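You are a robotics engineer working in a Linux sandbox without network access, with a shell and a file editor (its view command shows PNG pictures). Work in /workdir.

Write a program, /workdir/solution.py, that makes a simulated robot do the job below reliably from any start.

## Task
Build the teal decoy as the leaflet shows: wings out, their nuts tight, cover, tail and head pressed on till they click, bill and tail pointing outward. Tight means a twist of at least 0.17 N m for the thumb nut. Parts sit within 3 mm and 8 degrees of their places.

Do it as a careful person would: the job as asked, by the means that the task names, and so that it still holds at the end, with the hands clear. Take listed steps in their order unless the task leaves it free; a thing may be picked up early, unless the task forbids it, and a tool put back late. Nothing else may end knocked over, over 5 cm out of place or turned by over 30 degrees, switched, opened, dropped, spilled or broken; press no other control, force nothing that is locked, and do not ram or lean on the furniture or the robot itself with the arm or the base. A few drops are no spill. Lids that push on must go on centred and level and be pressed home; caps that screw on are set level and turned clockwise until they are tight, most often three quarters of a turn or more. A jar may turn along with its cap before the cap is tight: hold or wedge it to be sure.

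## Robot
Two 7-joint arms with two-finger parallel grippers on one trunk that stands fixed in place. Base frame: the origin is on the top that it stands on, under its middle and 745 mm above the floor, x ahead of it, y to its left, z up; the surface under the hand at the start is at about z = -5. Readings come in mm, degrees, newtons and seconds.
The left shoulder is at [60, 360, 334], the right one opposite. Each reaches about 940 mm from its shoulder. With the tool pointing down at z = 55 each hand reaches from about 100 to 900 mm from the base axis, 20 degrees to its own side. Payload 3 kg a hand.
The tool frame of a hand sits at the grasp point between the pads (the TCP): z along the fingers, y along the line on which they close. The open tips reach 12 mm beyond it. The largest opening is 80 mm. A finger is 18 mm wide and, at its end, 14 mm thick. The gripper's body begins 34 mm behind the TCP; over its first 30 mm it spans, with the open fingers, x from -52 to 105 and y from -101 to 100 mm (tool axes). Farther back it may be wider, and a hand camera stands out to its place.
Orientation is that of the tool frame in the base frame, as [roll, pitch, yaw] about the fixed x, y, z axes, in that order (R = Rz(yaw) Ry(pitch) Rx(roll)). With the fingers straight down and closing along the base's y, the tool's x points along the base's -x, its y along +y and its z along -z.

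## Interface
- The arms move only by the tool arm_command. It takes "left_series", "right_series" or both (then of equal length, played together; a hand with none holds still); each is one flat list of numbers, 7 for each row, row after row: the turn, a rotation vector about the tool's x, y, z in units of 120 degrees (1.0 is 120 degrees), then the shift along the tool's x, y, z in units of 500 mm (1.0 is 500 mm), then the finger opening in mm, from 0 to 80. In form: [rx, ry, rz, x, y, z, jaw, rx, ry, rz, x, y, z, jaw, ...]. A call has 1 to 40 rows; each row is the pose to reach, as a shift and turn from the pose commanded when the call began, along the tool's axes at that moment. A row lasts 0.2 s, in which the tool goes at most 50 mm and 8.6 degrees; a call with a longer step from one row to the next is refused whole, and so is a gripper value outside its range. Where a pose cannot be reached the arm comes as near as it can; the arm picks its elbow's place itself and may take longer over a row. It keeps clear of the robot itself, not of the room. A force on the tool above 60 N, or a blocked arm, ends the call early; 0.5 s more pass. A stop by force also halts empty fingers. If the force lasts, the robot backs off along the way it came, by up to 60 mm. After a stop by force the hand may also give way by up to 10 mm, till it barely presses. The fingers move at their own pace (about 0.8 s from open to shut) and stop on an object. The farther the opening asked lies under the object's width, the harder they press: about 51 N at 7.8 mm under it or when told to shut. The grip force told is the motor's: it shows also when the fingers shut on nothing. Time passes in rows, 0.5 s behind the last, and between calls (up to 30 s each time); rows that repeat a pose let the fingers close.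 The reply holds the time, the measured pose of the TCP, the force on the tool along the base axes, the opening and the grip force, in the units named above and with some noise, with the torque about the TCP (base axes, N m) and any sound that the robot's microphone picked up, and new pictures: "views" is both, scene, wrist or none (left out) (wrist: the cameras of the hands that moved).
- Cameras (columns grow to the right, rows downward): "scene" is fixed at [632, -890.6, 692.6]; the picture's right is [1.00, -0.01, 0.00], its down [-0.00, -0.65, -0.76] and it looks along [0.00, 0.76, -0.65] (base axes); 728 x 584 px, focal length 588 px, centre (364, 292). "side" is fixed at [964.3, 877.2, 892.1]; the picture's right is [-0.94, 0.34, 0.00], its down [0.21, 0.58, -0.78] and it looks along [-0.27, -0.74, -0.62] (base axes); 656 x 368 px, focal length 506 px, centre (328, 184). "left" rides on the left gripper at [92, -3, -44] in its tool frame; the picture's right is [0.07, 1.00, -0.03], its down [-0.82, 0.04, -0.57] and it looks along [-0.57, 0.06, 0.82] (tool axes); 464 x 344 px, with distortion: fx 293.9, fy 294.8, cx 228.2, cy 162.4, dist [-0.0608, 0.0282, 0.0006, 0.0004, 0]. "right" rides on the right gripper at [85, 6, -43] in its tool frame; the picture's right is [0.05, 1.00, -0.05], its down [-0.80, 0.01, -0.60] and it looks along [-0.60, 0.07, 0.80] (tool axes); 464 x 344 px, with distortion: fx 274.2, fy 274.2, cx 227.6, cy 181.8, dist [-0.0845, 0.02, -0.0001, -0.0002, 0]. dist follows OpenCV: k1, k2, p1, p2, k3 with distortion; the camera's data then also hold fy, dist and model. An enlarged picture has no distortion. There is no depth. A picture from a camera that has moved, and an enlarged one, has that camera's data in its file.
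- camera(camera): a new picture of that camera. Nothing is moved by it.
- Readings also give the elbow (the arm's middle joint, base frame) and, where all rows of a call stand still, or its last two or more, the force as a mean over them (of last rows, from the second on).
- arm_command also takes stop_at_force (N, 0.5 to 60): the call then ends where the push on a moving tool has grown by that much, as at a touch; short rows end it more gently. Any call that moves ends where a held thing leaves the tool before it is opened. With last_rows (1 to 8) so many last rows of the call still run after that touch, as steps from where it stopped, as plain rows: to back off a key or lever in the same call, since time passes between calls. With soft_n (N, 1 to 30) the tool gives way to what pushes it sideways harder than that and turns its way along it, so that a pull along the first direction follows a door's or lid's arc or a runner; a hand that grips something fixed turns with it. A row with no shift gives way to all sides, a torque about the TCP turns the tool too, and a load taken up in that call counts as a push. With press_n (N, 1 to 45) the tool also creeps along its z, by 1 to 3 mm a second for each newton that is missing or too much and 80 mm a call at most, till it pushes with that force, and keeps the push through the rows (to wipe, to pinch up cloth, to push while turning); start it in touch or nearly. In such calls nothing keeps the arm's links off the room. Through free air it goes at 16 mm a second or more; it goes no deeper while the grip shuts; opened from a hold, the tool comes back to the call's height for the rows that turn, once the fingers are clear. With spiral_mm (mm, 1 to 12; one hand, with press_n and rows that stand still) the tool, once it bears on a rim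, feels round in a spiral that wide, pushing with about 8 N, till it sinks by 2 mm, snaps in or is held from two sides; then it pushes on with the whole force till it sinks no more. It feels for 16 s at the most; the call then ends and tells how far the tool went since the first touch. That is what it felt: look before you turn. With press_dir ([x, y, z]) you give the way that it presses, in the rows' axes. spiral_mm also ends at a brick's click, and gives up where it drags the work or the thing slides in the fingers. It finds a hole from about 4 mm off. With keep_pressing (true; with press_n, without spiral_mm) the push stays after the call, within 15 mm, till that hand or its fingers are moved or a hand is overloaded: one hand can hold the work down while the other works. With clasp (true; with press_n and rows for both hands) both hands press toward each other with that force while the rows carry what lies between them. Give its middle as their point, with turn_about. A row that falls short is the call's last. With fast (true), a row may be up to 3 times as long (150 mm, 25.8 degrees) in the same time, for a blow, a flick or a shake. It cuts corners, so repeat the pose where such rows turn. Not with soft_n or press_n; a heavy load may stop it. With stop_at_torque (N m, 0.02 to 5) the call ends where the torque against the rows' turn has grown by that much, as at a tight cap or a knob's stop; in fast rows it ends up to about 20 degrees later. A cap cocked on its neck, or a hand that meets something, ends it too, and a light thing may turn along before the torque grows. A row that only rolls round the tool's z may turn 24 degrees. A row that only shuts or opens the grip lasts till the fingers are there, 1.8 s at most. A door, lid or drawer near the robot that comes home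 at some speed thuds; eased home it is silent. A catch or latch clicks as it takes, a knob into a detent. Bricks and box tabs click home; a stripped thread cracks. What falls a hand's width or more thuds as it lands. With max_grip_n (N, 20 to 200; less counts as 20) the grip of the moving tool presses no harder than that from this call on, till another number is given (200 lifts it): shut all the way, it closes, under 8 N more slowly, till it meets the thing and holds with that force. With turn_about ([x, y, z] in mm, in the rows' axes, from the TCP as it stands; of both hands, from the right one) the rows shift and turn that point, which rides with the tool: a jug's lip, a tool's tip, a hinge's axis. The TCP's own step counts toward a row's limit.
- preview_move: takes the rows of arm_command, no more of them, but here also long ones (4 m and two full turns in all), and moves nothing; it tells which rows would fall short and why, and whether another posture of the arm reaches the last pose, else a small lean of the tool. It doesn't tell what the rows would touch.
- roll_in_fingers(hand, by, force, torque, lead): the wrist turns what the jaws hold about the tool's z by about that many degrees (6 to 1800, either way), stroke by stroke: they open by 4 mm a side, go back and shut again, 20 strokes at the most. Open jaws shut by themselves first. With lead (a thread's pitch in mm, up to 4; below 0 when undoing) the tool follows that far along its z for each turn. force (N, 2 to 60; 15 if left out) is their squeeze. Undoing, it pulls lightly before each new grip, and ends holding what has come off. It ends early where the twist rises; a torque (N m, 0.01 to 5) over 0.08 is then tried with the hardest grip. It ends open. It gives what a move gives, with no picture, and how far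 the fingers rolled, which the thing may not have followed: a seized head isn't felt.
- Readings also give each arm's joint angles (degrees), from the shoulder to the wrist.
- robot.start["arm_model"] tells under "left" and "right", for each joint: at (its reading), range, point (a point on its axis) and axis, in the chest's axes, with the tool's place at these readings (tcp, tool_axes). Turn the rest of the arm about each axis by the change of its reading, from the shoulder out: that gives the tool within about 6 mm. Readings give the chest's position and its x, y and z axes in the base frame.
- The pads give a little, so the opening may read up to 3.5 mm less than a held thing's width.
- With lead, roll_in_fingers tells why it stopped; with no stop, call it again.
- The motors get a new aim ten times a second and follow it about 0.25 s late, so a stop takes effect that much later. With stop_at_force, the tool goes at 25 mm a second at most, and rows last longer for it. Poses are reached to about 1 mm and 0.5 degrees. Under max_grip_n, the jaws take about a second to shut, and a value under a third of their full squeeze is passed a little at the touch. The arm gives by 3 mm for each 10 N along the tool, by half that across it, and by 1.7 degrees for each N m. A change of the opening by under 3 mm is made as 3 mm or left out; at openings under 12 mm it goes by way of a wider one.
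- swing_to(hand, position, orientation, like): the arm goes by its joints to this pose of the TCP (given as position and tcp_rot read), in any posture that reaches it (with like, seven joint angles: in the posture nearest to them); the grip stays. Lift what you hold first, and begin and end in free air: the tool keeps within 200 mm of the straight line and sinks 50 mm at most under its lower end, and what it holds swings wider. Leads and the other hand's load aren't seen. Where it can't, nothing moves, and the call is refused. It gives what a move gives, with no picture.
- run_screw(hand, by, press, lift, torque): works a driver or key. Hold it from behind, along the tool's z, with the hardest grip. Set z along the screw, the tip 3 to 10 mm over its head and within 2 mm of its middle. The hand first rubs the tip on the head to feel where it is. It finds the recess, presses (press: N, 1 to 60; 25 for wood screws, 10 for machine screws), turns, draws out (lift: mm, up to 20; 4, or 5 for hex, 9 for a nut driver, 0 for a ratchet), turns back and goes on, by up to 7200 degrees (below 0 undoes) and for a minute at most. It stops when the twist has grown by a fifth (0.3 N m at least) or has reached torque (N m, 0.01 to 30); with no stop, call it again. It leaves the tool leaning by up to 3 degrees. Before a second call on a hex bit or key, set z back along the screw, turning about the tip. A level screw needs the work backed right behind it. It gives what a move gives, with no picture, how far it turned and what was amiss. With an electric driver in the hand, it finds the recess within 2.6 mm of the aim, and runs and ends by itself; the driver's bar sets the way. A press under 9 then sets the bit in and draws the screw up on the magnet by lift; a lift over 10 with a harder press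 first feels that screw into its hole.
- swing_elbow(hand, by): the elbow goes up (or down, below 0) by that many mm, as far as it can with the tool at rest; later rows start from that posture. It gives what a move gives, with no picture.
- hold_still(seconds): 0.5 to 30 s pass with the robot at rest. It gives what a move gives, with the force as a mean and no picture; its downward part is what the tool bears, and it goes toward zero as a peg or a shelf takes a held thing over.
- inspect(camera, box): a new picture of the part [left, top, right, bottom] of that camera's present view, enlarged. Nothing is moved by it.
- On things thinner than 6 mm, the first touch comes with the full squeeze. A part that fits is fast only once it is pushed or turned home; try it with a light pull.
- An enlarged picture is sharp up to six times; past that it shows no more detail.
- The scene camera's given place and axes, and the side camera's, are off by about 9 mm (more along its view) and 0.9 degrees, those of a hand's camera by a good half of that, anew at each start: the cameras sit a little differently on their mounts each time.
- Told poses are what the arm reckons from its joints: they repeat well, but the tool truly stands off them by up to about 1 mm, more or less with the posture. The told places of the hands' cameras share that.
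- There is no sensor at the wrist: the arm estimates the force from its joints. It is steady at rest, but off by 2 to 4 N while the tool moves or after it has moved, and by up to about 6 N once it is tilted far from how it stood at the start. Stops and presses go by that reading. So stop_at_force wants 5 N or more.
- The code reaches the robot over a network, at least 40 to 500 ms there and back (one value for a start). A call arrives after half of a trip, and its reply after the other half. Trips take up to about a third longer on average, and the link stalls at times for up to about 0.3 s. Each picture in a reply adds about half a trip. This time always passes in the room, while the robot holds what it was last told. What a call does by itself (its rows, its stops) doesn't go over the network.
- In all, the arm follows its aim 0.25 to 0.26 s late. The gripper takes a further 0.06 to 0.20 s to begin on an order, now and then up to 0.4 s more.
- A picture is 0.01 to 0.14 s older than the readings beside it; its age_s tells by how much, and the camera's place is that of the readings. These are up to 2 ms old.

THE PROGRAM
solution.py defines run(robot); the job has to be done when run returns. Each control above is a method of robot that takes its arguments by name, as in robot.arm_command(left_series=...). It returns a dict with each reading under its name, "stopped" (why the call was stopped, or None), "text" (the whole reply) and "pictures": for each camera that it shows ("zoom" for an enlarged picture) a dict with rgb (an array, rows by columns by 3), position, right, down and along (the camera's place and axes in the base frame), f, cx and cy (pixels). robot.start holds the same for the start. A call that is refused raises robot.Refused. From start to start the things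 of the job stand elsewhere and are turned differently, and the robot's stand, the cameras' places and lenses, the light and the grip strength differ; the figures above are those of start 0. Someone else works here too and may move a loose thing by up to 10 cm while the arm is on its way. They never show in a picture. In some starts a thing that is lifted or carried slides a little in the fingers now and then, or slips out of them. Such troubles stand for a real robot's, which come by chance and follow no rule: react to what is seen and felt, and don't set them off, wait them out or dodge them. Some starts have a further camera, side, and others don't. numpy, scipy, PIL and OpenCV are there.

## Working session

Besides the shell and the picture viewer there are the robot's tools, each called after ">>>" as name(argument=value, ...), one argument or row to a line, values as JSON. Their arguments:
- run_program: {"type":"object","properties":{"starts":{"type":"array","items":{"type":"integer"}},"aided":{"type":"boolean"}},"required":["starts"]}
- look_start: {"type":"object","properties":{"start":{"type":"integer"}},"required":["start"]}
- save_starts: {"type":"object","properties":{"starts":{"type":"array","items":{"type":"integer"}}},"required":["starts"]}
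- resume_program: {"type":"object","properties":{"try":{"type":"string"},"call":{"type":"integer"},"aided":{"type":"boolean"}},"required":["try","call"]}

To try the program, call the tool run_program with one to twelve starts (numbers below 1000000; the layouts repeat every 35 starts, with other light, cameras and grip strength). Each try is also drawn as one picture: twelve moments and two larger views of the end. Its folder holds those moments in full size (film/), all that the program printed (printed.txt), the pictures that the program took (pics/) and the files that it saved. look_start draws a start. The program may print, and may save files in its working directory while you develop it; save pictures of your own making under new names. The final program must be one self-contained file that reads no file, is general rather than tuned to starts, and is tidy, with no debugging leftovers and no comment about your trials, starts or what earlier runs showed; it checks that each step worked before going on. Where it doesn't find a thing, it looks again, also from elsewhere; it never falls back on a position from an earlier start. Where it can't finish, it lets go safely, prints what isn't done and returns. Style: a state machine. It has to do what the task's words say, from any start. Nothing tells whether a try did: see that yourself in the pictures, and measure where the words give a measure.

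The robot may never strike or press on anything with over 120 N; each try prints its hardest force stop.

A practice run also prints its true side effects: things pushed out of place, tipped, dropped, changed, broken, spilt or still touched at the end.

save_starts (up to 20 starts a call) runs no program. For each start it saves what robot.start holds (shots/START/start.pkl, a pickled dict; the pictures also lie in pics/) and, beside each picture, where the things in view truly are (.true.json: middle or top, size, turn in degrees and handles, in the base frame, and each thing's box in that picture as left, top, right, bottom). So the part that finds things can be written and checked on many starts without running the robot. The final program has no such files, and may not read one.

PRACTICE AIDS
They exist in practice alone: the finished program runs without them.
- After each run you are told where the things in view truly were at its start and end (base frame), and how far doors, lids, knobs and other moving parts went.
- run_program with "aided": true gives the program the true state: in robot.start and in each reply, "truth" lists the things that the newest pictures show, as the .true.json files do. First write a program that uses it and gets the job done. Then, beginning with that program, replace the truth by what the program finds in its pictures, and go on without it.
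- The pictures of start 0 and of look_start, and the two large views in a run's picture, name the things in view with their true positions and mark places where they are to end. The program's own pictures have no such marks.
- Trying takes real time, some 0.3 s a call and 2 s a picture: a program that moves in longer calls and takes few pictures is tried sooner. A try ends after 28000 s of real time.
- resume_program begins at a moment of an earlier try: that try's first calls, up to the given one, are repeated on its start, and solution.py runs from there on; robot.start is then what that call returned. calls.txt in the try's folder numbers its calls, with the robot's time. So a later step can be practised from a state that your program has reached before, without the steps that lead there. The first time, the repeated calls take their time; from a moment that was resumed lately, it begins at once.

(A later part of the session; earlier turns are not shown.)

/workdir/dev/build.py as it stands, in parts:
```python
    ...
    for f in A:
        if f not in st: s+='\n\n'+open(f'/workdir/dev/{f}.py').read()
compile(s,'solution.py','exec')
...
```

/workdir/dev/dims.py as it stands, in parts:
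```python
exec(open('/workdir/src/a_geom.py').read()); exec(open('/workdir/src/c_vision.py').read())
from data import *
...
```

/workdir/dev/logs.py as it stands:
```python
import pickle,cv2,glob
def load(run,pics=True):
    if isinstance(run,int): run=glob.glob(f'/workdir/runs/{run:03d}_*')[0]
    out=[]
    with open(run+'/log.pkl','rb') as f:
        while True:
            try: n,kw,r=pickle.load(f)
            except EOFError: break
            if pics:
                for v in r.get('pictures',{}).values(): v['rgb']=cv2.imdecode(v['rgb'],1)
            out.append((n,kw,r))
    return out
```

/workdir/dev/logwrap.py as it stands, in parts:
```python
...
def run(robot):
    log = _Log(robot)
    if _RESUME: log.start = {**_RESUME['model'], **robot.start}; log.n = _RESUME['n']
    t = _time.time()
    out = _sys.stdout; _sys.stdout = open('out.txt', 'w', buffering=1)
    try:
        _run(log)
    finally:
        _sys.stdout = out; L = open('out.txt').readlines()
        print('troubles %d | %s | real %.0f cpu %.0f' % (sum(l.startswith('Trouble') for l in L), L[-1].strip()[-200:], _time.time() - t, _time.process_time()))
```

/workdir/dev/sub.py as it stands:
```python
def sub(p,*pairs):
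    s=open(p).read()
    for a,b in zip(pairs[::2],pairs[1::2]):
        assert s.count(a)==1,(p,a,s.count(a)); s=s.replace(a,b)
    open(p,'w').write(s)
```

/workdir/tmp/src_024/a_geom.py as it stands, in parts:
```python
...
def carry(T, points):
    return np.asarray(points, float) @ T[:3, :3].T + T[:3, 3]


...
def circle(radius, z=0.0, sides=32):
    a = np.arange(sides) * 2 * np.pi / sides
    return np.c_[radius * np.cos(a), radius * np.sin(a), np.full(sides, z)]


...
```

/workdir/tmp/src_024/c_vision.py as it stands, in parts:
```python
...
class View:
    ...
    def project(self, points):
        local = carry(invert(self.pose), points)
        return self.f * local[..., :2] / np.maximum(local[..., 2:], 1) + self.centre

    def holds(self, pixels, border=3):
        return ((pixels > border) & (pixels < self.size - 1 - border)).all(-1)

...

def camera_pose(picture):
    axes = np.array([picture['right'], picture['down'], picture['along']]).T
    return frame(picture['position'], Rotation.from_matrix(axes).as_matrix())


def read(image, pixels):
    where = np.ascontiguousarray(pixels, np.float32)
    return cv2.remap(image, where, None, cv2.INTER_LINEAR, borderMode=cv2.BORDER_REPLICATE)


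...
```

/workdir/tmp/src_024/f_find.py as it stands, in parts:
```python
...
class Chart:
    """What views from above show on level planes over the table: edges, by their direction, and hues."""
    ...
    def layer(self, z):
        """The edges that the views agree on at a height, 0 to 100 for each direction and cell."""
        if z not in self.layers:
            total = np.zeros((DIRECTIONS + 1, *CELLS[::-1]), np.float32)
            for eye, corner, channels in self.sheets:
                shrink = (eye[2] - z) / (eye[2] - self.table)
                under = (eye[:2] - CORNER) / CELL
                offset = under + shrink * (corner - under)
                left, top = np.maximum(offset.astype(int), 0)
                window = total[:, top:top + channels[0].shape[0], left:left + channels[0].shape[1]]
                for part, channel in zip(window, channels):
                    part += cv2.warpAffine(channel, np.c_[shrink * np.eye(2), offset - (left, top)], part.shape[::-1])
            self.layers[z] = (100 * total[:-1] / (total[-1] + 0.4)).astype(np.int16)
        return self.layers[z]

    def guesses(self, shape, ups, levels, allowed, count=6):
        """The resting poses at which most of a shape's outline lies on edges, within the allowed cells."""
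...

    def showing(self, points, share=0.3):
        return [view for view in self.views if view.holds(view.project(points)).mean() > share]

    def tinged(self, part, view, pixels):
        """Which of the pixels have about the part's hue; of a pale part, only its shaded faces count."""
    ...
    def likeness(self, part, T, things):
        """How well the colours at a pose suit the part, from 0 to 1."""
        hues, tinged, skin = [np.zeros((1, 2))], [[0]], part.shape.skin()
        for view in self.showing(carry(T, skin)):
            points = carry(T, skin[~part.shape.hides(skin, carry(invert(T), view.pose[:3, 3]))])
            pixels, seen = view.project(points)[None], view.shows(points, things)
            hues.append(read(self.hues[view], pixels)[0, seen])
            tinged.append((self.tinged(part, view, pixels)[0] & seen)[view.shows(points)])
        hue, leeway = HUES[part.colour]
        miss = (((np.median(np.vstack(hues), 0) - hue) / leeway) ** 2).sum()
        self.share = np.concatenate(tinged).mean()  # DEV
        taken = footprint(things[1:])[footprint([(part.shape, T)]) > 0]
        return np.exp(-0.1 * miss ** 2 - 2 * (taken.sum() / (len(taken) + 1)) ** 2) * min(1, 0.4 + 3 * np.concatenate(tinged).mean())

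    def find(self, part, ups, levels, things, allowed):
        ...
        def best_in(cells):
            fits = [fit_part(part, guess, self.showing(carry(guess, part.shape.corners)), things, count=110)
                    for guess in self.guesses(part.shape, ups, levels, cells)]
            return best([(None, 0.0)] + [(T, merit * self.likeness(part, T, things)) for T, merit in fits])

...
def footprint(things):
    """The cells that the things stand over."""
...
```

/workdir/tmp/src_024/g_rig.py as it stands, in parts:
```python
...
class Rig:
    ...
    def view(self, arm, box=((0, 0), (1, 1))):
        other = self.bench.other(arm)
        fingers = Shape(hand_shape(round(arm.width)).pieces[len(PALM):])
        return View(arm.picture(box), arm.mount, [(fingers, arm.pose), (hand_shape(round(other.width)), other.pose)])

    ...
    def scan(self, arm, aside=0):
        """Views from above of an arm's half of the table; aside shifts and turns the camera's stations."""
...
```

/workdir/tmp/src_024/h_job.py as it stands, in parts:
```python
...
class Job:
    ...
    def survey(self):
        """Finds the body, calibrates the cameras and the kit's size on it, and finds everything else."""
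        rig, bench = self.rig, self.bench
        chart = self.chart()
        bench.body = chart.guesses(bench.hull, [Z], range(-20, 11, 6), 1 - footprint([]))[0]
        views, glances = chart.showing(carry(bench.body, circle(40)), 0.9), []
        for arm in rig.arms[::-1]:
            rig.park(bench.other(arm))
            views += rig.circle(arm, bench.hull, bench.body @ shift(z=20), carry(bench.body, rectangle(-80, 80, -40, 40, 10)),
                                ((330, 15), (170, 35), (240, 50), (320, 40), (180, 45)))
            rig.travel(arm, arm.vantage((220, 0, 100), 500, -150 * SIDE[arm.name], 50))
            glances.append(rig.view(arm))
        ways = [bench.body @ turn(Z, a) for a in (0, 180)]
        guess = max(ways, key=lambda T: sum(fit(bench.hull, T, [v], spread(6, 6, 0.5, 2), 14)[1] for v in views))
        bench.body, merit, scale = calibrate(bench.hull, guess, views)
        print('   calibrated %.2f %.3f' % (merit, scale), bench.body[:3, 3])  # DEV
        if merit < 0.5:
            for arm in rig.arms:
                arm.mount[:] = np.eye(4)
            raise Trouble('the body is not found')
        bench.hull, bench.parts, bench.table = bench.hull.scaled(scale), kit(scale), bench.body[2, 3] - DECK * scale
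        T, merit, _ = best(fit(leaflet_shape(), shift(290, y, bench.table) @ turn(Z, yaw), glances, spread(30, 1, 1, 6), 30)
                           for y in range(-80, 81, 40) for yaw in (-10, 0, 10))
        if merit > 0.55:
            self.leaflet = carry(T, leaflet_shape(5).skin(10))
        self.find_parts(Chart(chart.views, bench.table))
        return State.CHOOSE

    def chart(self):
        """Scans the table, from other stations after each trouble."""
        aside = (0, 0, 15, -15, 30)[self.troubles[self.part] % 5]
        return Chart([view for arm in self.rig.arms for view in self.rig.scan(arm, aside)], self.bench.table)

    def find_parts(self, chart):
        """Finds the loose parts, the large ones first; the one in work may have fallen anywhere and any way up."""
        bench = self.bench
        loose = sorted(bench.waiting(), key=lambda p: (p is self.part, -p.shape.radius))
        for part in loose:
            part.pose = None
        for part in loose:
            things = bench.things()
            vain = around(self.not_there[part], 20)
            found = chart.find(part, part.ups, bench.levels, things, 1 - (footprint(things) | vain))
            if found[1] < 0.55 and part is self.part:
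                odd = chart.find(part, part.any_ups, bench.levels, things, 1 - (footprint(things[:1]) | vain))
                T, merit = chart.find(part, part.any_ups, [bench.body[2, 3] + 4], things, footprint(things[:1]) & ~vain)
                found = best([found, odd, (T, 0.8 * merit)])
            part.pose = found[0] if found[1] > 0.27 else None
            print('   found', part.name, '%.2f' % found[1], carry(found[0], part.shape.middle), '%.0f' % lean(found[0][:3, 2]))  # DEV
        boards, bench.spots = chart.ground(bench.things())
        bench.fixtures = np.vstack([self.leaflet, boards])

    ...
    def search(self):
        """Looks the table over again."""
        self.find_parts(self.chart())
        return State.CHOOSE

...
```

>>> run_program(
  starts=[42,44,53,61],
)

```text
start 42: the program ran to its end; ended at 1750 s after 549 calls; force stops 0; side effects: none; picture: runs/024_start42/film.png
truly, at the start (base frame, mm): teal decoy body middle [602.0, -20.0, 44.0], turned 19.0 degrees; decoy battery pack middle [629.0, 192.0, 35.0], turned 80.0 degrees; wing motor middle [675.0, 326.0, 29.0], turned 118.0 degrees; remote receiver middle [581.0, 355.0, 25.0], turned 165.0 degrees; decoy wing middle [546.0, -305.0, 15.0], turned -80.0 degrees; decoy wing middle [573.0, -199.0, 14.0], turned 70.0 degrees; back cover middle [515.0, 142.0, 14.0], turned 10.0 degrees; thumb nut middle [733.0, -244.0, 7.0], turned 82.0 degrees; thumb nut middle [666.0, -297.0, 15.0], turned -1.0 degrees; decoy tail middle [456.0, 312.0, 22.0], turned 58.0 degrees; decoy head middle [467.0, 236.0, 25.0], turned -17.0 degrees; wing board middle [583.0, -268.0, 5.0], turned 83.0 degrees; orange parts board middle [548.0, 269.0, 1.0], turned 80.0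 degrees
truly, at the end (base frame, mm): teal decoy body middle [602.0, -23.0, 44.0], turned 16.0 degrees; decoy battery pack middle [576.0, -30.0, 48.0], turned -164.0 degrees; wing motor middle [610.0, -20.0, 54.0], turned 16.0 degrees; remote receiver middle [638.0, -12.0, 59.0], turned 16.0 degrees; decoy wing middle [571.0, 88.0, 73.0], turned 15.0 degrees; decoy wing middle [632.0, -133.0, 73.0], turned 15.0 degrees; back cover middle [603.0, -22.0, 71.0], turned -164.0 degrees; thumb nut middle [583.0, 17.0, 87.0], turned 141.0 degrees; thumb nut middle [606.0, -66.0, 87.0], turned -49.0 degrees; decoy tail middle [707.0, 8.0, 74.0], turned 18.0 degrees; decoy head middle [502.0, -51.0, 90.0], turned 16.0 degrees; orange t-shirt middle [477.0, 679.0, 23.0], its own corners (two of the hem, then the upper outer ends) [[532.0, 555.0, -3.0], [487.0, 778.0, -3.0], [386.0, 667.0, -1.0], [440.0, 599.0, -4.0]], the middle of its top edge [398.0, 698.0, 8.0], 18% lying open; orange parts board middle [548.0, 269.0, 1.0], turned 81.0 degrees; wing board middle [583.0, -268.0, 5.0], turned 83.0 degrees
troubles 2 | The decoy is built. | real 1604 cpu 221

start 44: the program ran to its end; ended at 1661 s after 452 calls; force stops 0; side effects: none; picture: runs/024_start44/film.png
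truly, at the start (base frame, mm): teal decoy body middle [446.0, 45.0, 47.0], turned -179.0 degrees; decoy battery pack middle [598.0, 245.0, 39.0], turned -12.0 degrees; wing motor middle [598.0, 433.0, 33.0], turned 96.0 degrees; remote receiver middle [580.0, 383.0, 28.0], turned -50.0 degrees; decoy wing middle [537.0, -337.0, 16.0], turned -104.0 degrees; decoy wing middle [501.0, -196.0, 15.0], turned -106.0 degrees; back cover middle [533.0, 309.0, 22.0], turned 120.0 degrees; thumb nut middle [681.0, -229.0, 18.0], turned 48.0 degrees; thumb nut middle [681.0, -372.0, 18.0], turned 92.0 degrees; decoy tail middle [435.0, 410.0, 26.0], turned -17.0 degrees; decoy head middle [487.0, 219.0, 18.0], turned -94.0 degrees; wing board middle [553.0, -292.0, 8.0], turned 88.0 degrees; orange parts board middle [528.0, 336.0, 4.0], turned 87.0 degrees; decoy leaflet middle [175.0, 11.0, 131.0], turned 94.0 degrees
truly, at the end (base frame, mm): teal decoy body middle [447.0, 44.0, 47.0], turned 179.0 degrees; decoy battery pack middle [474.0, 44.0, 52.0], turned -1.0 degrees; wing motor middle [438.0, 44.0, 58.0], turned 179.0 degrees; remote receiver middle [409.0, 45.0, 63.0], turned 179.0 degrees; decoy wing middle [444.0, -72.0, 77.0], turned 178.0 degrees; decoy wing middle [449.0, 161.0, 77.0], turned 178.0 degrees; back cover middle [446.0, 44.0, 75.0], turned -1.0 degrees; thumb nut middle [453.0, 0.0, 91.0], turned 148.0 degrees; thumb nut middle [455.0, 88.0, 91.0], turned -171.0 degrees; decoy tail middle [335.0, 47.0, 78.0], turned 178.0 degrees; decoy head middle [551.0, 42.0, 94.0], turned 179.0 degrees; orange t-shirt middle [488.0, 698.0, 26.0], its own corners (two of the hem, then the upper outer ends) [[538.0, 572.0, 0.0], [500.0, 797.0, 0.0],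 [395.0, 689.0, 2.0], [448.0, 619.0, -1.0]], the middle of its top edge [409.0, 720.0, 11.0], 18% lying open; orange parts board middle [528.0, 336.0, 4.0], turned 87.0 degrees; wing board middle [553.0, -292.0, 8.0], turned 88.0 degrees
troubles 1 | The decoy is built. | real 1492 cpu 91

start 53: the program ran to its end; ended at 1504 s after 417 calls; force stops 0; side effects: none; picture: runs/024_start53/film.png
truly, at the start (base frame, mm): teal decoy body middle [476.0, 86.0, 39.0], turned 92.0 degrees; decoy battery pack middle [653.0, 225.0, 32.0], turned 167.0 degrees; wing motor middle [682.0, 472.0, 14.0], turned 98.0 degrees; remote receiver middle [644.0, 268.0, 22.0], turned -123.0 degrees; decoy wing middle [576.0, -267.0, 9.0], turned -84.0 degrees; decoy wing middle [548.0, -139.0, 9.0], turned 85.0 degrees; back cover middle [577.0, 362.0, 16.0], turned 15.0 degrees; thumb nut middle [746.0, -158.0, -1.0], turned -179.0 degrees; thumb nut middle [720.0, -286.0, -1.0], turned -38.0 degrees; decoy tail middle [470.0, 402.0, 19.0], turned 71.0 degrees; decoy head middle [487.0, 271.0, 22.0], turned -14.0 degrees; wing board middle [582.0, -187.0, 1.0], turned 103.0 degrees; orange parts board middle [559.0, 338.0, -2.0], turned 79.0 degrees; decoy leaflet middle [203.0, -2.0, 125.0], turned 86.0 degrees
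truly, at the end (base frame, mm): teal decoy body middle [479.0, 90.0, 39.0], turned 74.0 degrees; decoy battery pack middle [471.0, 65.0, 44.0], turned 73.0 degrees; wing motor middle [481.0, 98.0, 49.0], turned 74.0 degrees; remote receiver middle [489.0, 125.0, 54.0], turned -107.0 degrees; decoy wing middle [372.0, 122.0, 68.0], turned 73.0 degrees; decoy wing middle [586.0, 58.0, 68.0], turned 73.0 degrees; back cover middle [479.0, 91.0, 65.0], turned -106.0 degrees; thumb nut middle [517.0, 71.0, 82.0], turned 159.0 degrees; thumb nut middle [436.0, 95.0, 82.0], turned 25.0 degrees; decoy tail middle [509.0, 193.0, 69.0], turned 74.0 degrees; decoy head middle [450.0, -7.0, 85.0], turned 73.0 degrees; orange t-shirt middle [493.0, 749.0, 20.0], its own corners (two of the hem, then the upper outer ends) [[548.0, 625.0, -6.0], [502.0, 848.0, -6.0], [401.0, 736.0, -4.0], [456.0, 668.0, -7.0]], the middle of its top edge [414.0, 768.0, 5.0], 18% lying open; orange parts board middle [559.0, 338.0, -2.0], turned 79.0 degrees
troubles 1 | The decoy is built. | real 1309 cpu 114

start 61: the program ran to its end; ended at 1421 s after 407 calls; force stops 0; side effects: none; picture: runs/024_start61/film.png
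truly, at the start (base frame, mm): teal decoy body middle [525.0, 86.0, 42.0], turned 98.0 degrees; decoy battery pack middle [752.0, 357.0, 10.0], turned 179.0 degrees; wing motor middle [590.0, 481.0, 29.0], turned 132.0 degrees; remote receiver middle [654.0, 307.0, 24.0], turned -145.0 degrees; decoy wing middle [554.0, -329.0, 6.0], turned 167.0 degrees; decoy wing middle [482.0, -136.0, 11.0], turned -98.0 degrees; back cover middle [585.0, 372.0, 18.0], turned -29.0 degrees; thumb nut middle [724.0, -94.0, 2.0], turned 180.0 degrees; thumb nut middle [687.0, -276.0, 14.0], turned -57.0 degrees; decoy tail middle [473.0, 417.0, 22.0], turned 37.0 degrees; decoy head middle [476.0, 274.0, 14.0], turned -92.0 degrees; wing board middle [577.0, -194.0, 4.0], turned 92.0 degrees; orange parts board middle [575.0, 388.0, 1.0], turned 90.0 degrees; decoy leaflet middle [195.0, 71.0, 128.0], turned 82.0 degrees
truly, at the end (base frame, mm): teal decoy body middle [523.0, 79.0, 42.0], turned 91.0 degrees; decoy battery pack middle [524.0, 53.0, 47.0], turned 91.0 degrees; wing motor middle [523.0, 87.0, 52.0], turned 91.0 degrees; remote receiver middle [523.0, 116.0, 57.0], turned 91.0 degrees; decoy wing middle [412.0, 76.0, 71.0], turned 91.0 degrees; decoy wing middle [635.0, 81.0, 71.0], turned 91.0 degrees; back cover middle [523.0, 80.0, 68.0], turned -89.0 degrees; thumb nut middle [482.0, 70.0, 84.0], turned -137.0 degrees; thumb nut middle [566.0, 72.0, 84.0], turned -49.0 degrees; decoy tail middle [521.0, 186.0, 72.0], turned 92.0 degrees; decoy head middle [526.0, -22.0, 87.0], turned 91.0 degrees; orange parts board middle [575.0, 388.0, 1.0], turned 90.0 degrees; orange t-shirt middle [498.0, 760.0, 23.0], its own corners (two of the hem, then the upper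 outer ends) [[552.0, 636.0, -3.0], [507.0, 859.0, -4.0], [406.0, 748.0, -1.0], [460.0, 680.0, -4.0]], the middle of its top edge [419.0, 779.0, 8.0], 18% lying open
troubles 0 | The decoy is built. | real 1250 cpu 81
```

```bash
cd /workdir && cat dev/t21.py; cat > dev/sum.py <<'EOF'
import sys,glob,re,pickle,numpy as np
from logs import load
for run in sorted(r for a in sys.argv[1:] for r in glob.glob('runs/'+a+'*')):
    O=open(run+'/out.txt').read(); L=O.splitlines(); print('==',run[5:])
    mn=lambda pat:min([float(x) for x in re.findall(pat,O)],default=-1)
    print('  cal %.2f found %.2f exam %.2f last %.2f body %.2f held %.2f check %.2f'%tuple(mn(p) for p in (r'calibrated (\S+)',r'found [a-z ]+ (0\S+)',r'examined (\S+)',r'last look (\S+)',r'body merit (\S+)',r'held merit \S+ (\S+)',r'check (\S+)')),'| handovers',O.count('HAND_OVER'),'asides',O.count('SET_ASIDE'),'shoves',O.count('SHOVE'),'doubtful',O.count('doubtful'),'presses',O.count('PRESS'),'screws',O.count('SCREW'))
    st=''
    for l in L:
        if l[:2].isupper(): st=l
        if l.startswith('Trouble'): print('  ',st,'->',l[9:150])
    for m in re.finditer(r'TIGHTEN(.*?)\n(.*?)(?=\nCHOOSE|\nSCREW|\nTIGHTEN|\nRECOVER)',O,re.S):
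        t=m.group(2); yaw=sum(float(x) for x in re.findall(r'body merit.* (\S+) *\]',t)); w=re.search(r'wedged (\w+)',t)
        print('   tighten',m.group(1),'wedged',w and w.group(1),'rose' if 'rose to the torque' in t else 'NOT', re.findall(r'fingers rolled: (\S+)',t),'body turned %.1f'%yaw)
EOF
python3 dev/sum.py 024; grep -n -A32 "SCREW right nut" runs/024_start53/out.txt | cut -c1-200 | head -60
```

```text
import sys,glob,os,re; sys.path.insert(0,'dev')
from logs import load
import numpy as np
def nut(r,h):
    if 'truth' not in r: return ''
    P=np.array(r[h+'_position']); B=[t for t in r['truth'] if 'body' in t['name']]; N=[t for t in r['truth'] if 'nut' in t['name']]
    if not B or not N: return ''
    t=min(N,key=lambda t:np.linalg.norm(P-t['centre']))
    return 'nutz %.0f yaw %d body %d'%(t['centre'][2]-B[0]['centre'][2],(t['yaw']-B[0]['yaw'])%360,B[0]['yaw'])
for run in sys.argv[1:]:
  for run in sorted(glob.glob('runs/'+run+'*')):
    if not os.path.exists(run+'/log.pkl'): continue
    L=[l for l in load(run,False) if l[0]!='refused']
    for k,(n,kw,r) in enumerate(L):
        if n=='roll_in_fingers':
            h=kw['hand']; p=next(l[2] for l in L[k-1::-1] if h+'_position' in l[2])
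            extra={a:b for a,b in r.items() if not a.startswith(('left','right','chest','truth','text','pictures','time'))}
            print(run[5:],k,h[0],{a:round(b,2) for a,b in kw.items() if a!='hand'},'|',nut(p,h),'->',nut(r,h),'tq',r[h+'_wrist_torque'][2],'dt %.0f'%(r['time_s']-p['time_s']),list(extra.values()))
== 024_start42
  cal 0.64 found 0.41 exam 0.63 last 0.58 body 0.42 held 0.59 check 0.62 | handovers 4 asides 2 shoves 0 doubtful 0 presses 3 screws 2
   ALIGN battery  #75 t=178 -> the battery slipped out of the left hand
   SET_ASIDE left wing  #287 t=746 -> the left wing slipped out of the right hand
   tighten  right nut  #408 t=1211 wedged True rose ['2.0'] body turned -1.2
   tighten  left nut  #454 t=1516 wedged True rose ['10.0'] body turned -0.6
== 024_start44
  cal 0.65 found 0.50 exam 0.72 last 0.67 body 0.52 held 0.62 check 0.62 | handovers 1 asides 1 shoves 0 doubtful 0 presses 3 screws 2
   ALIGN left wing  #221 t=604 -> the left wing slipped out of the right hand
   tighten  right nut  #315 t=1046 wedged True rose ['10.0'] body turned -0.9
   tighten  left nut  #359 t=1378 wedged True rose ['2.0'] body turned -0.9
== 024_start53
  cal 0.68 found 0.35 exam 0.70 last 0.64 body 0.14 held 0.59 check 0.56 | handovers 2 asides 0 shoves 0 doubtful 1 presses 3 screws 2
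   CHECK left nut  #305 t=1168 -> the body is not where it was
   tighten  right nut  #253 t=823 wedged True rose ['2.0'] body turned -1.3
   tighten  left nut  #322 t=1222 wedged True rose ['17.0'] body turned -1.2
== 024_start61
  cal 0.62 found 0.55 exam 0.71 last 0.65 body 0.46 held 0.55 check 0.59 | handovers 2 asides 1 shoves 0 doubtful 0 presses 3 screws 2
   tighten  right nut  #250 t=809 wedged True rose ['27.0'] body turned -6.0
   tighten  left nut  #295 t=1119 wedged True rose ['11.0'] body turned 1.3
158:SCREW right nut  #243 t=650
159-      [244 roll_in_fingers] fingers rolled: 720.0 | strokes: 6
160-   turns 3.0 [ 0.56 -0.82  3.54]
161-      [246 roll_in_fingers] fingers rolled: 720.0 | strokes: 6
162-   turns 1.0 [ 0.56 -1.32  0.94]
163-      [248 roll_in_fingers] fingers rolled: 607.0 | strokes: 6 | stopped: the twist at the wrist rose to the torque asked for
164-   turns -0.6 [-1.24 -0.42 -1.16]
165-CHECK right nut  #249 t=814
166-   body merit 0.60 [ 0.88 -3.58 -0.29 -0.   -0.   -4.22]
167-   body merit 0.68 [ 0.25  0.27 -0.27 -0.    0.   -0.08]
168-   check 0.74 [ 0.08 -0.09 -0.23 -0.06  0.51 -0.18]
169-TIGHTEN right nut  #253 t=823
170-   wedged True
171-      [261 roll_in_fingers] fingers rolled: 2.0 | strokes: 2 | stopped: the twist at the wrist rose to the torque asked for
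172-CHECK right nut  #264 t=889
173-   body merit 0.63 [ 0.12 -0.85  0.32  0.01  0.   -1.32]
174-   body merit 0.57 [-0.21  0.08 -0.51 -0.03  0.    0.06]
175-   check 0.73 [ 0.01 -0.15 -0.34  0.05  0.25 -0.48]
176-CHOOSE right nut  #268 t=897
177-EXAMINE left nut  #268 t=897
178-   examined 0.72 [ 746.67 -157.87   -0.76] 179.9
179-PLAN left nut  #274 t=921
180-   plan False [('right', 1.4, 2.5, 0), ('left', 3.6, 4.3, 75), ('left', 3.6, 4.3, 0)]
181-PICK left nut  #274 t=921
182-   last look 0.64 [ 0.19  0.13 -0.05  0.03 -0.02 -0.03]
183-   took 22.3 23.5 [-0.2 -1.1 -0.9] [0.59 0.45]
184-   lifted [ 0.3  2.5 -2. ]
185-HAND_OVER left nut  #280 t=934
186-   held merit 0.78 0.77 [-0.42  0.17 -0.14  0.33  0.04 -0.04]
187-   took 22.3 23.5 [ 3.2 -2.2  1.2] [0.41 0.24]
188-ALIGN left nut  #291 t=966
189-   body merit 0.60 [ 0.36 -0.46  0.2   0.01  0.01 -0.09]
190-   body merit 0.60 [-0.12  0.23  0.36  0.01  0.01  0.07]
```

```bash
cd /workdir && grep -n -A34 "SCREW left nut" runs/024_start53/out.txt | cut -c1-200 | head -40; grep -h -A3 "^CHECK .* nut" runs/02[234]*/out.txt | grep -A1 CHECK | grep body | awk '{print $NF, $(NF-1)}' | tr '\n' ';'
```

```text
195:SCREW left nut  #299 t=993
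196-      [300 roll_in_fingers] fingers rolled: 720.0 | strokes: 6
197-   turns 2.9 [-1.49  0.97  3.31]
198-      [302 roll_in_fingers] fingers rolled: 720.0 | strokes: 6
199-   turns 0.9 [-0.79  0.67 -0.09]
200-      [304 roll_in_fingers] fingers rolled: 602.0 | strokes: 8 | stopped: the twist at the wrist rose to the torque asked for
201-   turns -0.8 [-0.59  1.27 -1.09]
202-CHECK left nut  #305 t=1168
203-   body merit 0.14 [ 2.2   1.37 -0.24  0.    0.   -1.24]
204-   body merit 0.16 [-3.39  0.92  0.36 -0.   -0.   -0.54]
205-Trouble: the body is not where it was
206-RECOVER left nut  #309 t=1178
207-   body anew [0.25 0.19 0.49 0.29 0.29 0.49 0.49 0.3 ] [  3.01   8.4   -0.23   0.07   0.06 -10.94]
208-CHECK left nut  #318 t=1211
209-   body merit 0.62 [-0.49  0.34  0.23  0.01 -0.    0.12]
210-   body merit 0.57 [ 0.21  0.19 -0.21 -0.   -0.   -0.23]
211-   check 0.70 [ 0.07  0.32 -0.21 -0.01  0.47 -0.23]
212-TIGHTEN left nut  #322 t=1222
213-   wedged True
214-      [331 roll_in_fingers] fingers rolled: 17.0 | strokes: 2 | stopped: the twist at the wrist rose to the torque asked for
215-CHECK left nut  #334 t=1284
216-   body merit 0.61 [-0.16  0.14 -0.03 -0.    0.   -1.34]
217-   body merit 0.63 [-0.23  0.08  0.15  0.01 -0.03  0.12]
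218-   check 0.76 [ 0.28  0.15 -0.29 -0.14 -0.68 -0.47]
219-CHOOSE left nut  #341 t=1313
220-EXAMINE tail  #341 t=1313
221-   examined 0.70 [470.23 402.08  19.18] 0.2
222-PLAN tail  #347 t=1331
223-   plan False [('left', 0.9, 6.2, 0), ('left', 1.1, 3.8, 0)]
224-PICK tail  #347 t=1331
225-   last look 0.69 [ 0.2   0.41  0.27 -0.08  0.04  0.01]
226-   took 29.0 29.9 [-1.9  0.1 -0.7] [0.82 0.15]
227-   lifted [ 0.8 -0.3 -0.4]
228-ALIGN tail  #353 t=1342
229-   body merit 0.60 [ 0.56  0.06 -0.16 -0.01 -0.   -0.01]
0.31] -0.;-2.58] -0.;-0.05] 0.01;-0.42] -0.01;-1.35] 0.01;-0.64] 0.01;-0.01] 0.01;-0.83] -0.01;] -3.6;-1.89] 0.01;-1.35] 0.01;-0.65] -0.;-1.07] -0.01;] -1.2;-0.36] 0.;0.21] -0.;-0.03] -0.02;-0.52] -0.;-5.32] 0.;-4.11] -0.01;-3.13] -0.01;-0.19] -0.;2.03] 0.01;-1.01] 0.;] -3.5;-0.46] 0.01;0.06] 0.01;-0.92] 0.01;-0.28] -0.;-0.82] -0.01;-4.22] -0.;-1.32] 0.;-1.24] 0.;0.12] -0.;-1.34] 0.;0.31] -0.;-4.84] 0.01;-1.54] 0.01;1.25] 0.;
```

View /workdir/runs/024_start53/film.png

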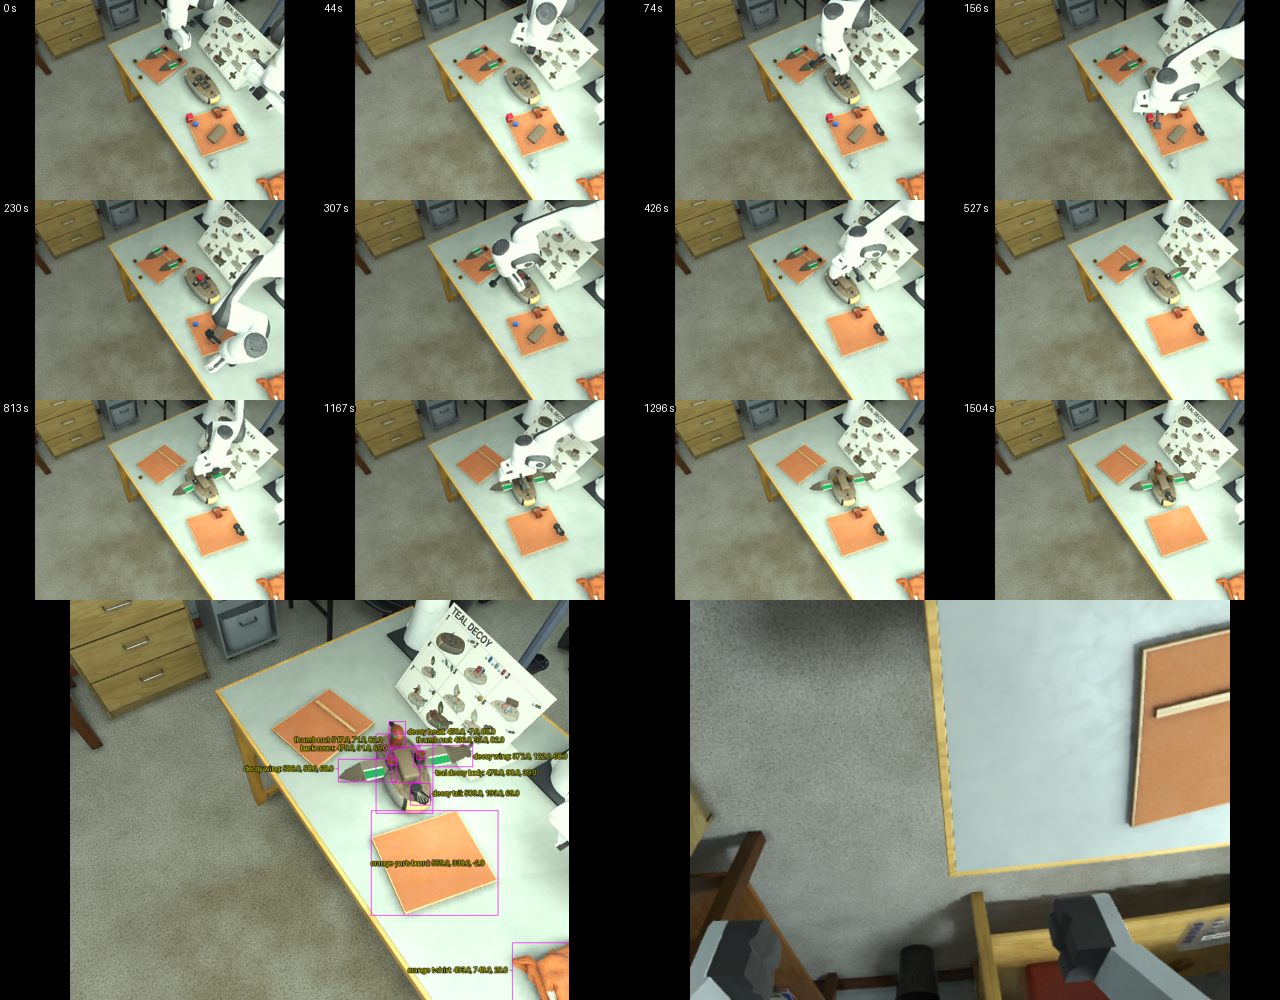

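```bash
cd /workdir && python3 dev/t21.py 019 020 021 024 | sed -e "s/the twist at the wrist rose to the torque asked for/ROSE/; s/'lead': 1.0//; s/'//g" | grep -v "None" | cut -c1-200 | head -70; grep -h -B1 "^CHECK .* nut" runs/02[234]*/out.txt | grep turns | awk '{print $2}' | tr '\n' ' '
```

```text
019_start8 325 l {by: 252.0, force: 18, } | nutz 45 yaw 10 body -90 -> nutz 45 yaw 10 body -82 tq -0.02 dt 34 [the grip shut on nothing, 30.0, 2]
020_start14 461 r {by: np.float64(880.89), force: 18, } | nutz 45 yaw 32 body -29 -> nutz 43 yaw 60 body -29 tq 0.08 dt 84 [it turns too hard, or the strokes slip, at about 0.36 N m, 788.0, 9]
020_start14 497 r {by: 360.0, force: 18, } | nutz 43 yaw 58 body -29 -> nutz 43 yaw 58 body -32 tq -0.06 dt 29 [it turns too hard, or the strokes slip, at about 0.40 N m, 44.0, 4]
020_start14 565 r {by: 360.0, force: 18, } | nutz 43 yaw 55 body -34 -> nutz 43 yaw 55 body -40 tq -0.16 dt 29 [it turns too hard, or the strokes slip, at about 0.39 N m, 78.0, 4]
020_start14 619 r {by: 360.0, force: 18, } | nutz 43 yaw 53 body -41 -> nutz 43 yaw 53 body -40 tq 0.11 dt 31 [it turns too hard, or the strokes slip, at about 0.40 N m, 84.0, 4]
020_start7 299 l {by: 360.0, force: 18, } | nutz 43 yaw 75 body 16 -> nutz 43 yaw 74 body -5 tq -0.13 dt 43 [the grip shut on nothing, 191.0, 6]
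020_start7 397 r {by: np.float64(433.67), force: 18, } | nutz 44 yaw 212 body -7 -> nutz 43 yaw 317 body -6 tq 0.01 dt 44 [it turns too hard, or the strokes slip, at about 0.38 N m, 310.0, 5]
021_start22 38 r {, by: 720, force: 15, torque: 0.08} | nutz 44 yaw 51 body -171 -> nutz 44 yaw 270 body -171 tq 0.34 dt 17 [ROSE, 129.0, 3]
021_start22 39 r {, by: 720, force: 15, torque: 0.08} | nutz 44 yaw 270 body -171 -> nutz 44 yaw 270 body -171 tq 0.03 dt 12 [ROSE, 1.0, 2]
021_start22 40 r {, by: 45, force: 15, torque: 0.12} | nutz 44 yaw 270 body -171 -> nutz 44 yaw 269 body -171 tq 0.44 dt 12 [ROSE, 16.0, 2]
021_start22 41 r {, by: 45, force: 15, torque: 0.17} | nutz 44 yaw 269 body -171 -> nutz 44 yaw 267 body -171 tq 0.35 dt 13 [ROSE, 2.0, 2]
024_start42 403 r {by: 720, force: 18, torque: 0.08, } |  ->  tq -0.13 dt 14 [ROSE, 64.0, 3]
024_start42 415 l {by: 45, force: 60, torque: 0.29, } |  ->  tq -0.04 dt 13 [ROSE, 2.0, 2]
024_start42 449 r {by: 720, force: 18, torque: 0.08, } |  ->  tq -0.16 dt 24 [ROSE, 64.0, 3]
024_start42 460 r {by: 45, force: 60, torque: 0.29, } |  ->  tq 0.09 dt 13 [ROSE, 10.0, 2]
024_start44 310 r {by: 720, force: 18, torque: 0.08, } |  ->  tq 0.06 dt 40 [ROSE, 261.0, 4]
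024_start44 321 r {by: 45, force: 60, torque: 0.29, } |  ->  tq 0.19 dt 13 [ROSE, 10.0, 2]
024_start44 354 r {by: 720, force: 18, torque: 0.08, } |  ->  tq 0.1 dt 31 [ROSE, 276.0, 4]
024_start44 366 l {by: 45, force: 60, torque: 0.29, } |  ->  tq -0.18 dt 13 [ROSE, 2.0, 2]
024_start53 248 r {by: 720, force: 18, torque: 0.08, } |  ->  tq 0.02 dt 53 [ROSE, 607.0, 6]
024_start53 261 l {by: 45, force: 60, torque: 0.29, } |  ->  tq -0.1 dt 13 [ROSE, 2.0, 2]
024_start53 304 l {by: 720, force: 18, torque: 0.08, } |  ->  tq 0.02 dt 61 [ROSE, 602.0, 8]
024_start53 331 r {by: 45, force: 60, torque: 0.29, } |  ->  tq 0.02 dt 26 [ROSE, 17.0, 2]
024_start61 245 r {by: 720, force: 18, torque: 0.08, } |  ->  tq -0.07 dt 21 [ROSE, 1.0, 2]
024_start61 258 l {by: 45, force: 60, torque: 0.29, } |  ->  tq 0.14 dt 14 [ROSE, 27.0, 2]
024_start61 290 r {by: 720, force: 18, torque: 0.08, } |  ->  tq -0.11 dt 21 [ROSE, 1.0, 2]
024_start61 301 r {by: 45, force: 60, torque: 0.29, } |  ->  tq 0.01 dt 23 [ROSE, 11.0, 3]
-0.4 -0.2 -0.3 -0.4 0.1 0.4 -0.3 0.5 2.1 -0.3 -0.9 -0.8 -0.6 -0.4 -0.7 -0.4 -0.6 -0.8 -1.0 -1.1 
```

```bash
cd /workdir && python3 dev/t21.py 024_start61 | sed -e "s/the twist at the wrist rose to the torque asked for/ROSE/; s/'lead': 1.0//; s/'//g" | cut -c1-200; grep -A18 "^SEAT .* nut" runs/024_start61/out.txt | grep -v "roll_in" | cut -c1-120; grep calibrated runs/024*/out.txt
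```

```text
024_start61 239 r {by: 720, force: 18, torque: 0.08, } |  ->  tq -0.06 dt 45 [None, 720.0, 5]
024_start61 241 r {by: 720, force: 18, torque: 0.08, } |  ->  tq -0.26 dt 52 [None, 720.0, 5]
024_start61 243 r {by: 720, force: 18, torque: 0.08, } |  ->  tq -0.16 dt 55 [None, 720.0, 5]
024_start61 245 r {by: 720, force: 18, torque: 0.08, } |  ->  tq -0.07 dt 21 [ROSE, 1.0, 2]
024_start61 258 l {by: 45, force: 60, torque: 0.29, } |  ->  tq 0.14 dt 14 [ROSE, 27.0, 2]
024_start61 284 r {by: 720, force: 18, torque: 0.08, } |  ->  tq -0.13 dt 44 [None, 720.0, 5]
024_start61 286 r {by: 720, force: 18, torque: 0.08, } |  ->  tq -0.13 dt 52 [None, 720.0, 5]
024_start61 288 r {by: 720, force: 18, torque: 0.08, } |  ->  tq -0.05 dt 54 [None, 720.0, 5]
024_start61 290 r {by: 720, force: 18, torque: 0.08, } |  ->  tq -0.11 dt 21 [ROSE, 1.0, 2]
024_start61 301 r {by: 45, force: 60, torque: 0.29, } |  ->  tq 0.01 dt 23 [ROSE, 11.0, 3]
SEAT right nut  #236 t=614
      [237 arm_command] stopped in row 18 (right hand): the force on the tool changed by as much as was asked; the comma
   short 5.0 [ 0.6 -1.6  0.5] [-0.44  0.1   4.95]
SCREW right nut  #238 t=624
   turns 3.0 [-0.44 -0.6   2.55]
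   turns 1.0 [-0.64 -1.2  -0.45]
   turns -1.0 [-0.64 -1.3  -0.95]
   turns -1.0 [ 0.26  0.4  -0.25]
CHECK right nut  #246 t=800
   body merit 0.58 [-0.07 -0.51  0.05 -0.   -0.    0.31]
   body merit 0.57 [ 0.1   0.22  0.05  0.   -0.01  0.17]
   check 0.70 [-0.15 -0.05 -0.6  -0.45  0.92  0.26]
TIGHTEN right nut  #250 t=809
   wedged True
--
SEAT left nut  #281 t=926
      [282 arm_command] stopped in row 19 (right hand): the force on the tool changed by as much as was asked; the comma
   short 4.9 [ 0.7 -0.4  1.4] [ 0.01 -0.24  4.94]
SCREW left nut  #283 t=936
   turns 2.9 [-0.49  0.06  2.94]
   turns 0.9 [-0.39 -1.84 -1.66]
   turns -1.1 [-0.59 -2.94 -1.36]
   turns -1.1 [-0.19  0.86 -0.56]
CHECK left nut  #291 t=1111
   body merit 0.58 [-0.85 -2.02 -0.09 -0.01  0.01 -1.54]
   body merit 0.64 [-0.04  0.31  0.05 -0.01 -0.   -0.  ]
   check 0.74 [ 0.01  0.15 -0.42  0.52 -0.42 -0.51]
TIGHTEN left nut  #295 t=1119
   wedged True
runs/024_start42/out.txt:   calibrated 0.64 0.998 [602.47 -19.17  59.41]
runs/024_start44/out.txt:   calibrated 0.65 1.014 [444.53  44.28  63.83]
runs/024_start53/out.txt:   calibrated 0.68 0.974 [476.19  86.84  54.23]
runs/024_start61/out.txt:   calibrated 0.62 0.973 [524.96  86.9   57.2 ]
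```

```bash
cd /workdir && cat > /tmp/e3.py <<'EOF'
import sys,re; sys.path.insert(0,'/workdir/dev')
from sub import sub
sub('src/f_find.py',"(total[-1] + 0.4)).astype(np.int16)","(total[-1] + 0.4)).astype(np.uint8)")
sub('src/h_job.py','''        chart = self.chart()
        bench.body = chart.guesses(bench.hull, [Z], range(-20, 11, 6), 1 - footprint([]))[0]
        views, glances = chart.showing(carry(bench.body, circle(40)), 0.9), []
''','''        scan = self.scan()
        bench.body = Chart(scan, 0).guesses(bench.hull, [Z], range(-20, 11, 6), 1 - footprint([]))[0]
        views, glances = showing(scan, carry(bench.body, circle(40)), 0.9), []
''',
"self.find_parts(Chart(chart.views, bench.table))","self.find_parts(scan)",
'''    def chart(self):
        """Scans the table, from other stations after each trouble."""''','''    def scan(self):
        """Views of the whole table, from other stations after each trouble."""''',
"return Chart([view for arm in self.rig.arms for view in self.rig.scan(arm, aside)], self.bench.table)","return [view for arm in self.rig.arms for view in self.rig.scan(arm, aside)]",
"def find_parts(self, chart):","def find_parts(self, scan):",
'''        bench = self.bench
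        loose =''','''        bench, chart = self.bench, Chart(scan, self.bench.table)
        loose =''',
"self.find_parts(self.chart())","self.find_parts(self.scan())")
sub('src/f_find.py','''    def showing(self, points, share=0.3):
        return [view for view in self.views if view.holds(view.project(points)).mean() > share]

''','',"for view in self.showing(carry(T, skin))","for view in showing(self.views, carry(T, skin))","self.showing(carry(guess, part.shape.corners))","showing(self.views, carry(guess, part.shape.corners))")
sub('src/c_vision.py','def camera_pose(picture):','''def showing(views, points, share=0.3):
    return [view for view in views if view.holds(view.project(points)).mean() > share]


def camera_pose(picture):''')
sub('dev/t35.py',"c2=Chart(V,b.table); ","del ch; ","job.find_parts(c2)","job.find_parts(V)","len(c2.layers),","")
sub('dev/logwrap.py',"| real %.0f cpu %.0f' % (","| real %.0f cpu %.0f MB %d' % (","_time.process_time()))","_time.process_time(), __import__('resource').getrusage(0).ru_maxrss // 1024))")
EOF
python3 /tmp/e3.py; python3 dev/t35.py | grep -v found; python3 dev/build.py logwrap; df -h /workdir | tail -1
```

```text
import 94 94
restore 141 143
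views 172 172
(348, 464, 3) float32
chart 257 262
46 float32 29
body 338 338
20
parts 260 360
54.636250495910645
2023 lines
/dev/vda        252G  4.2G   77G   6% /
```

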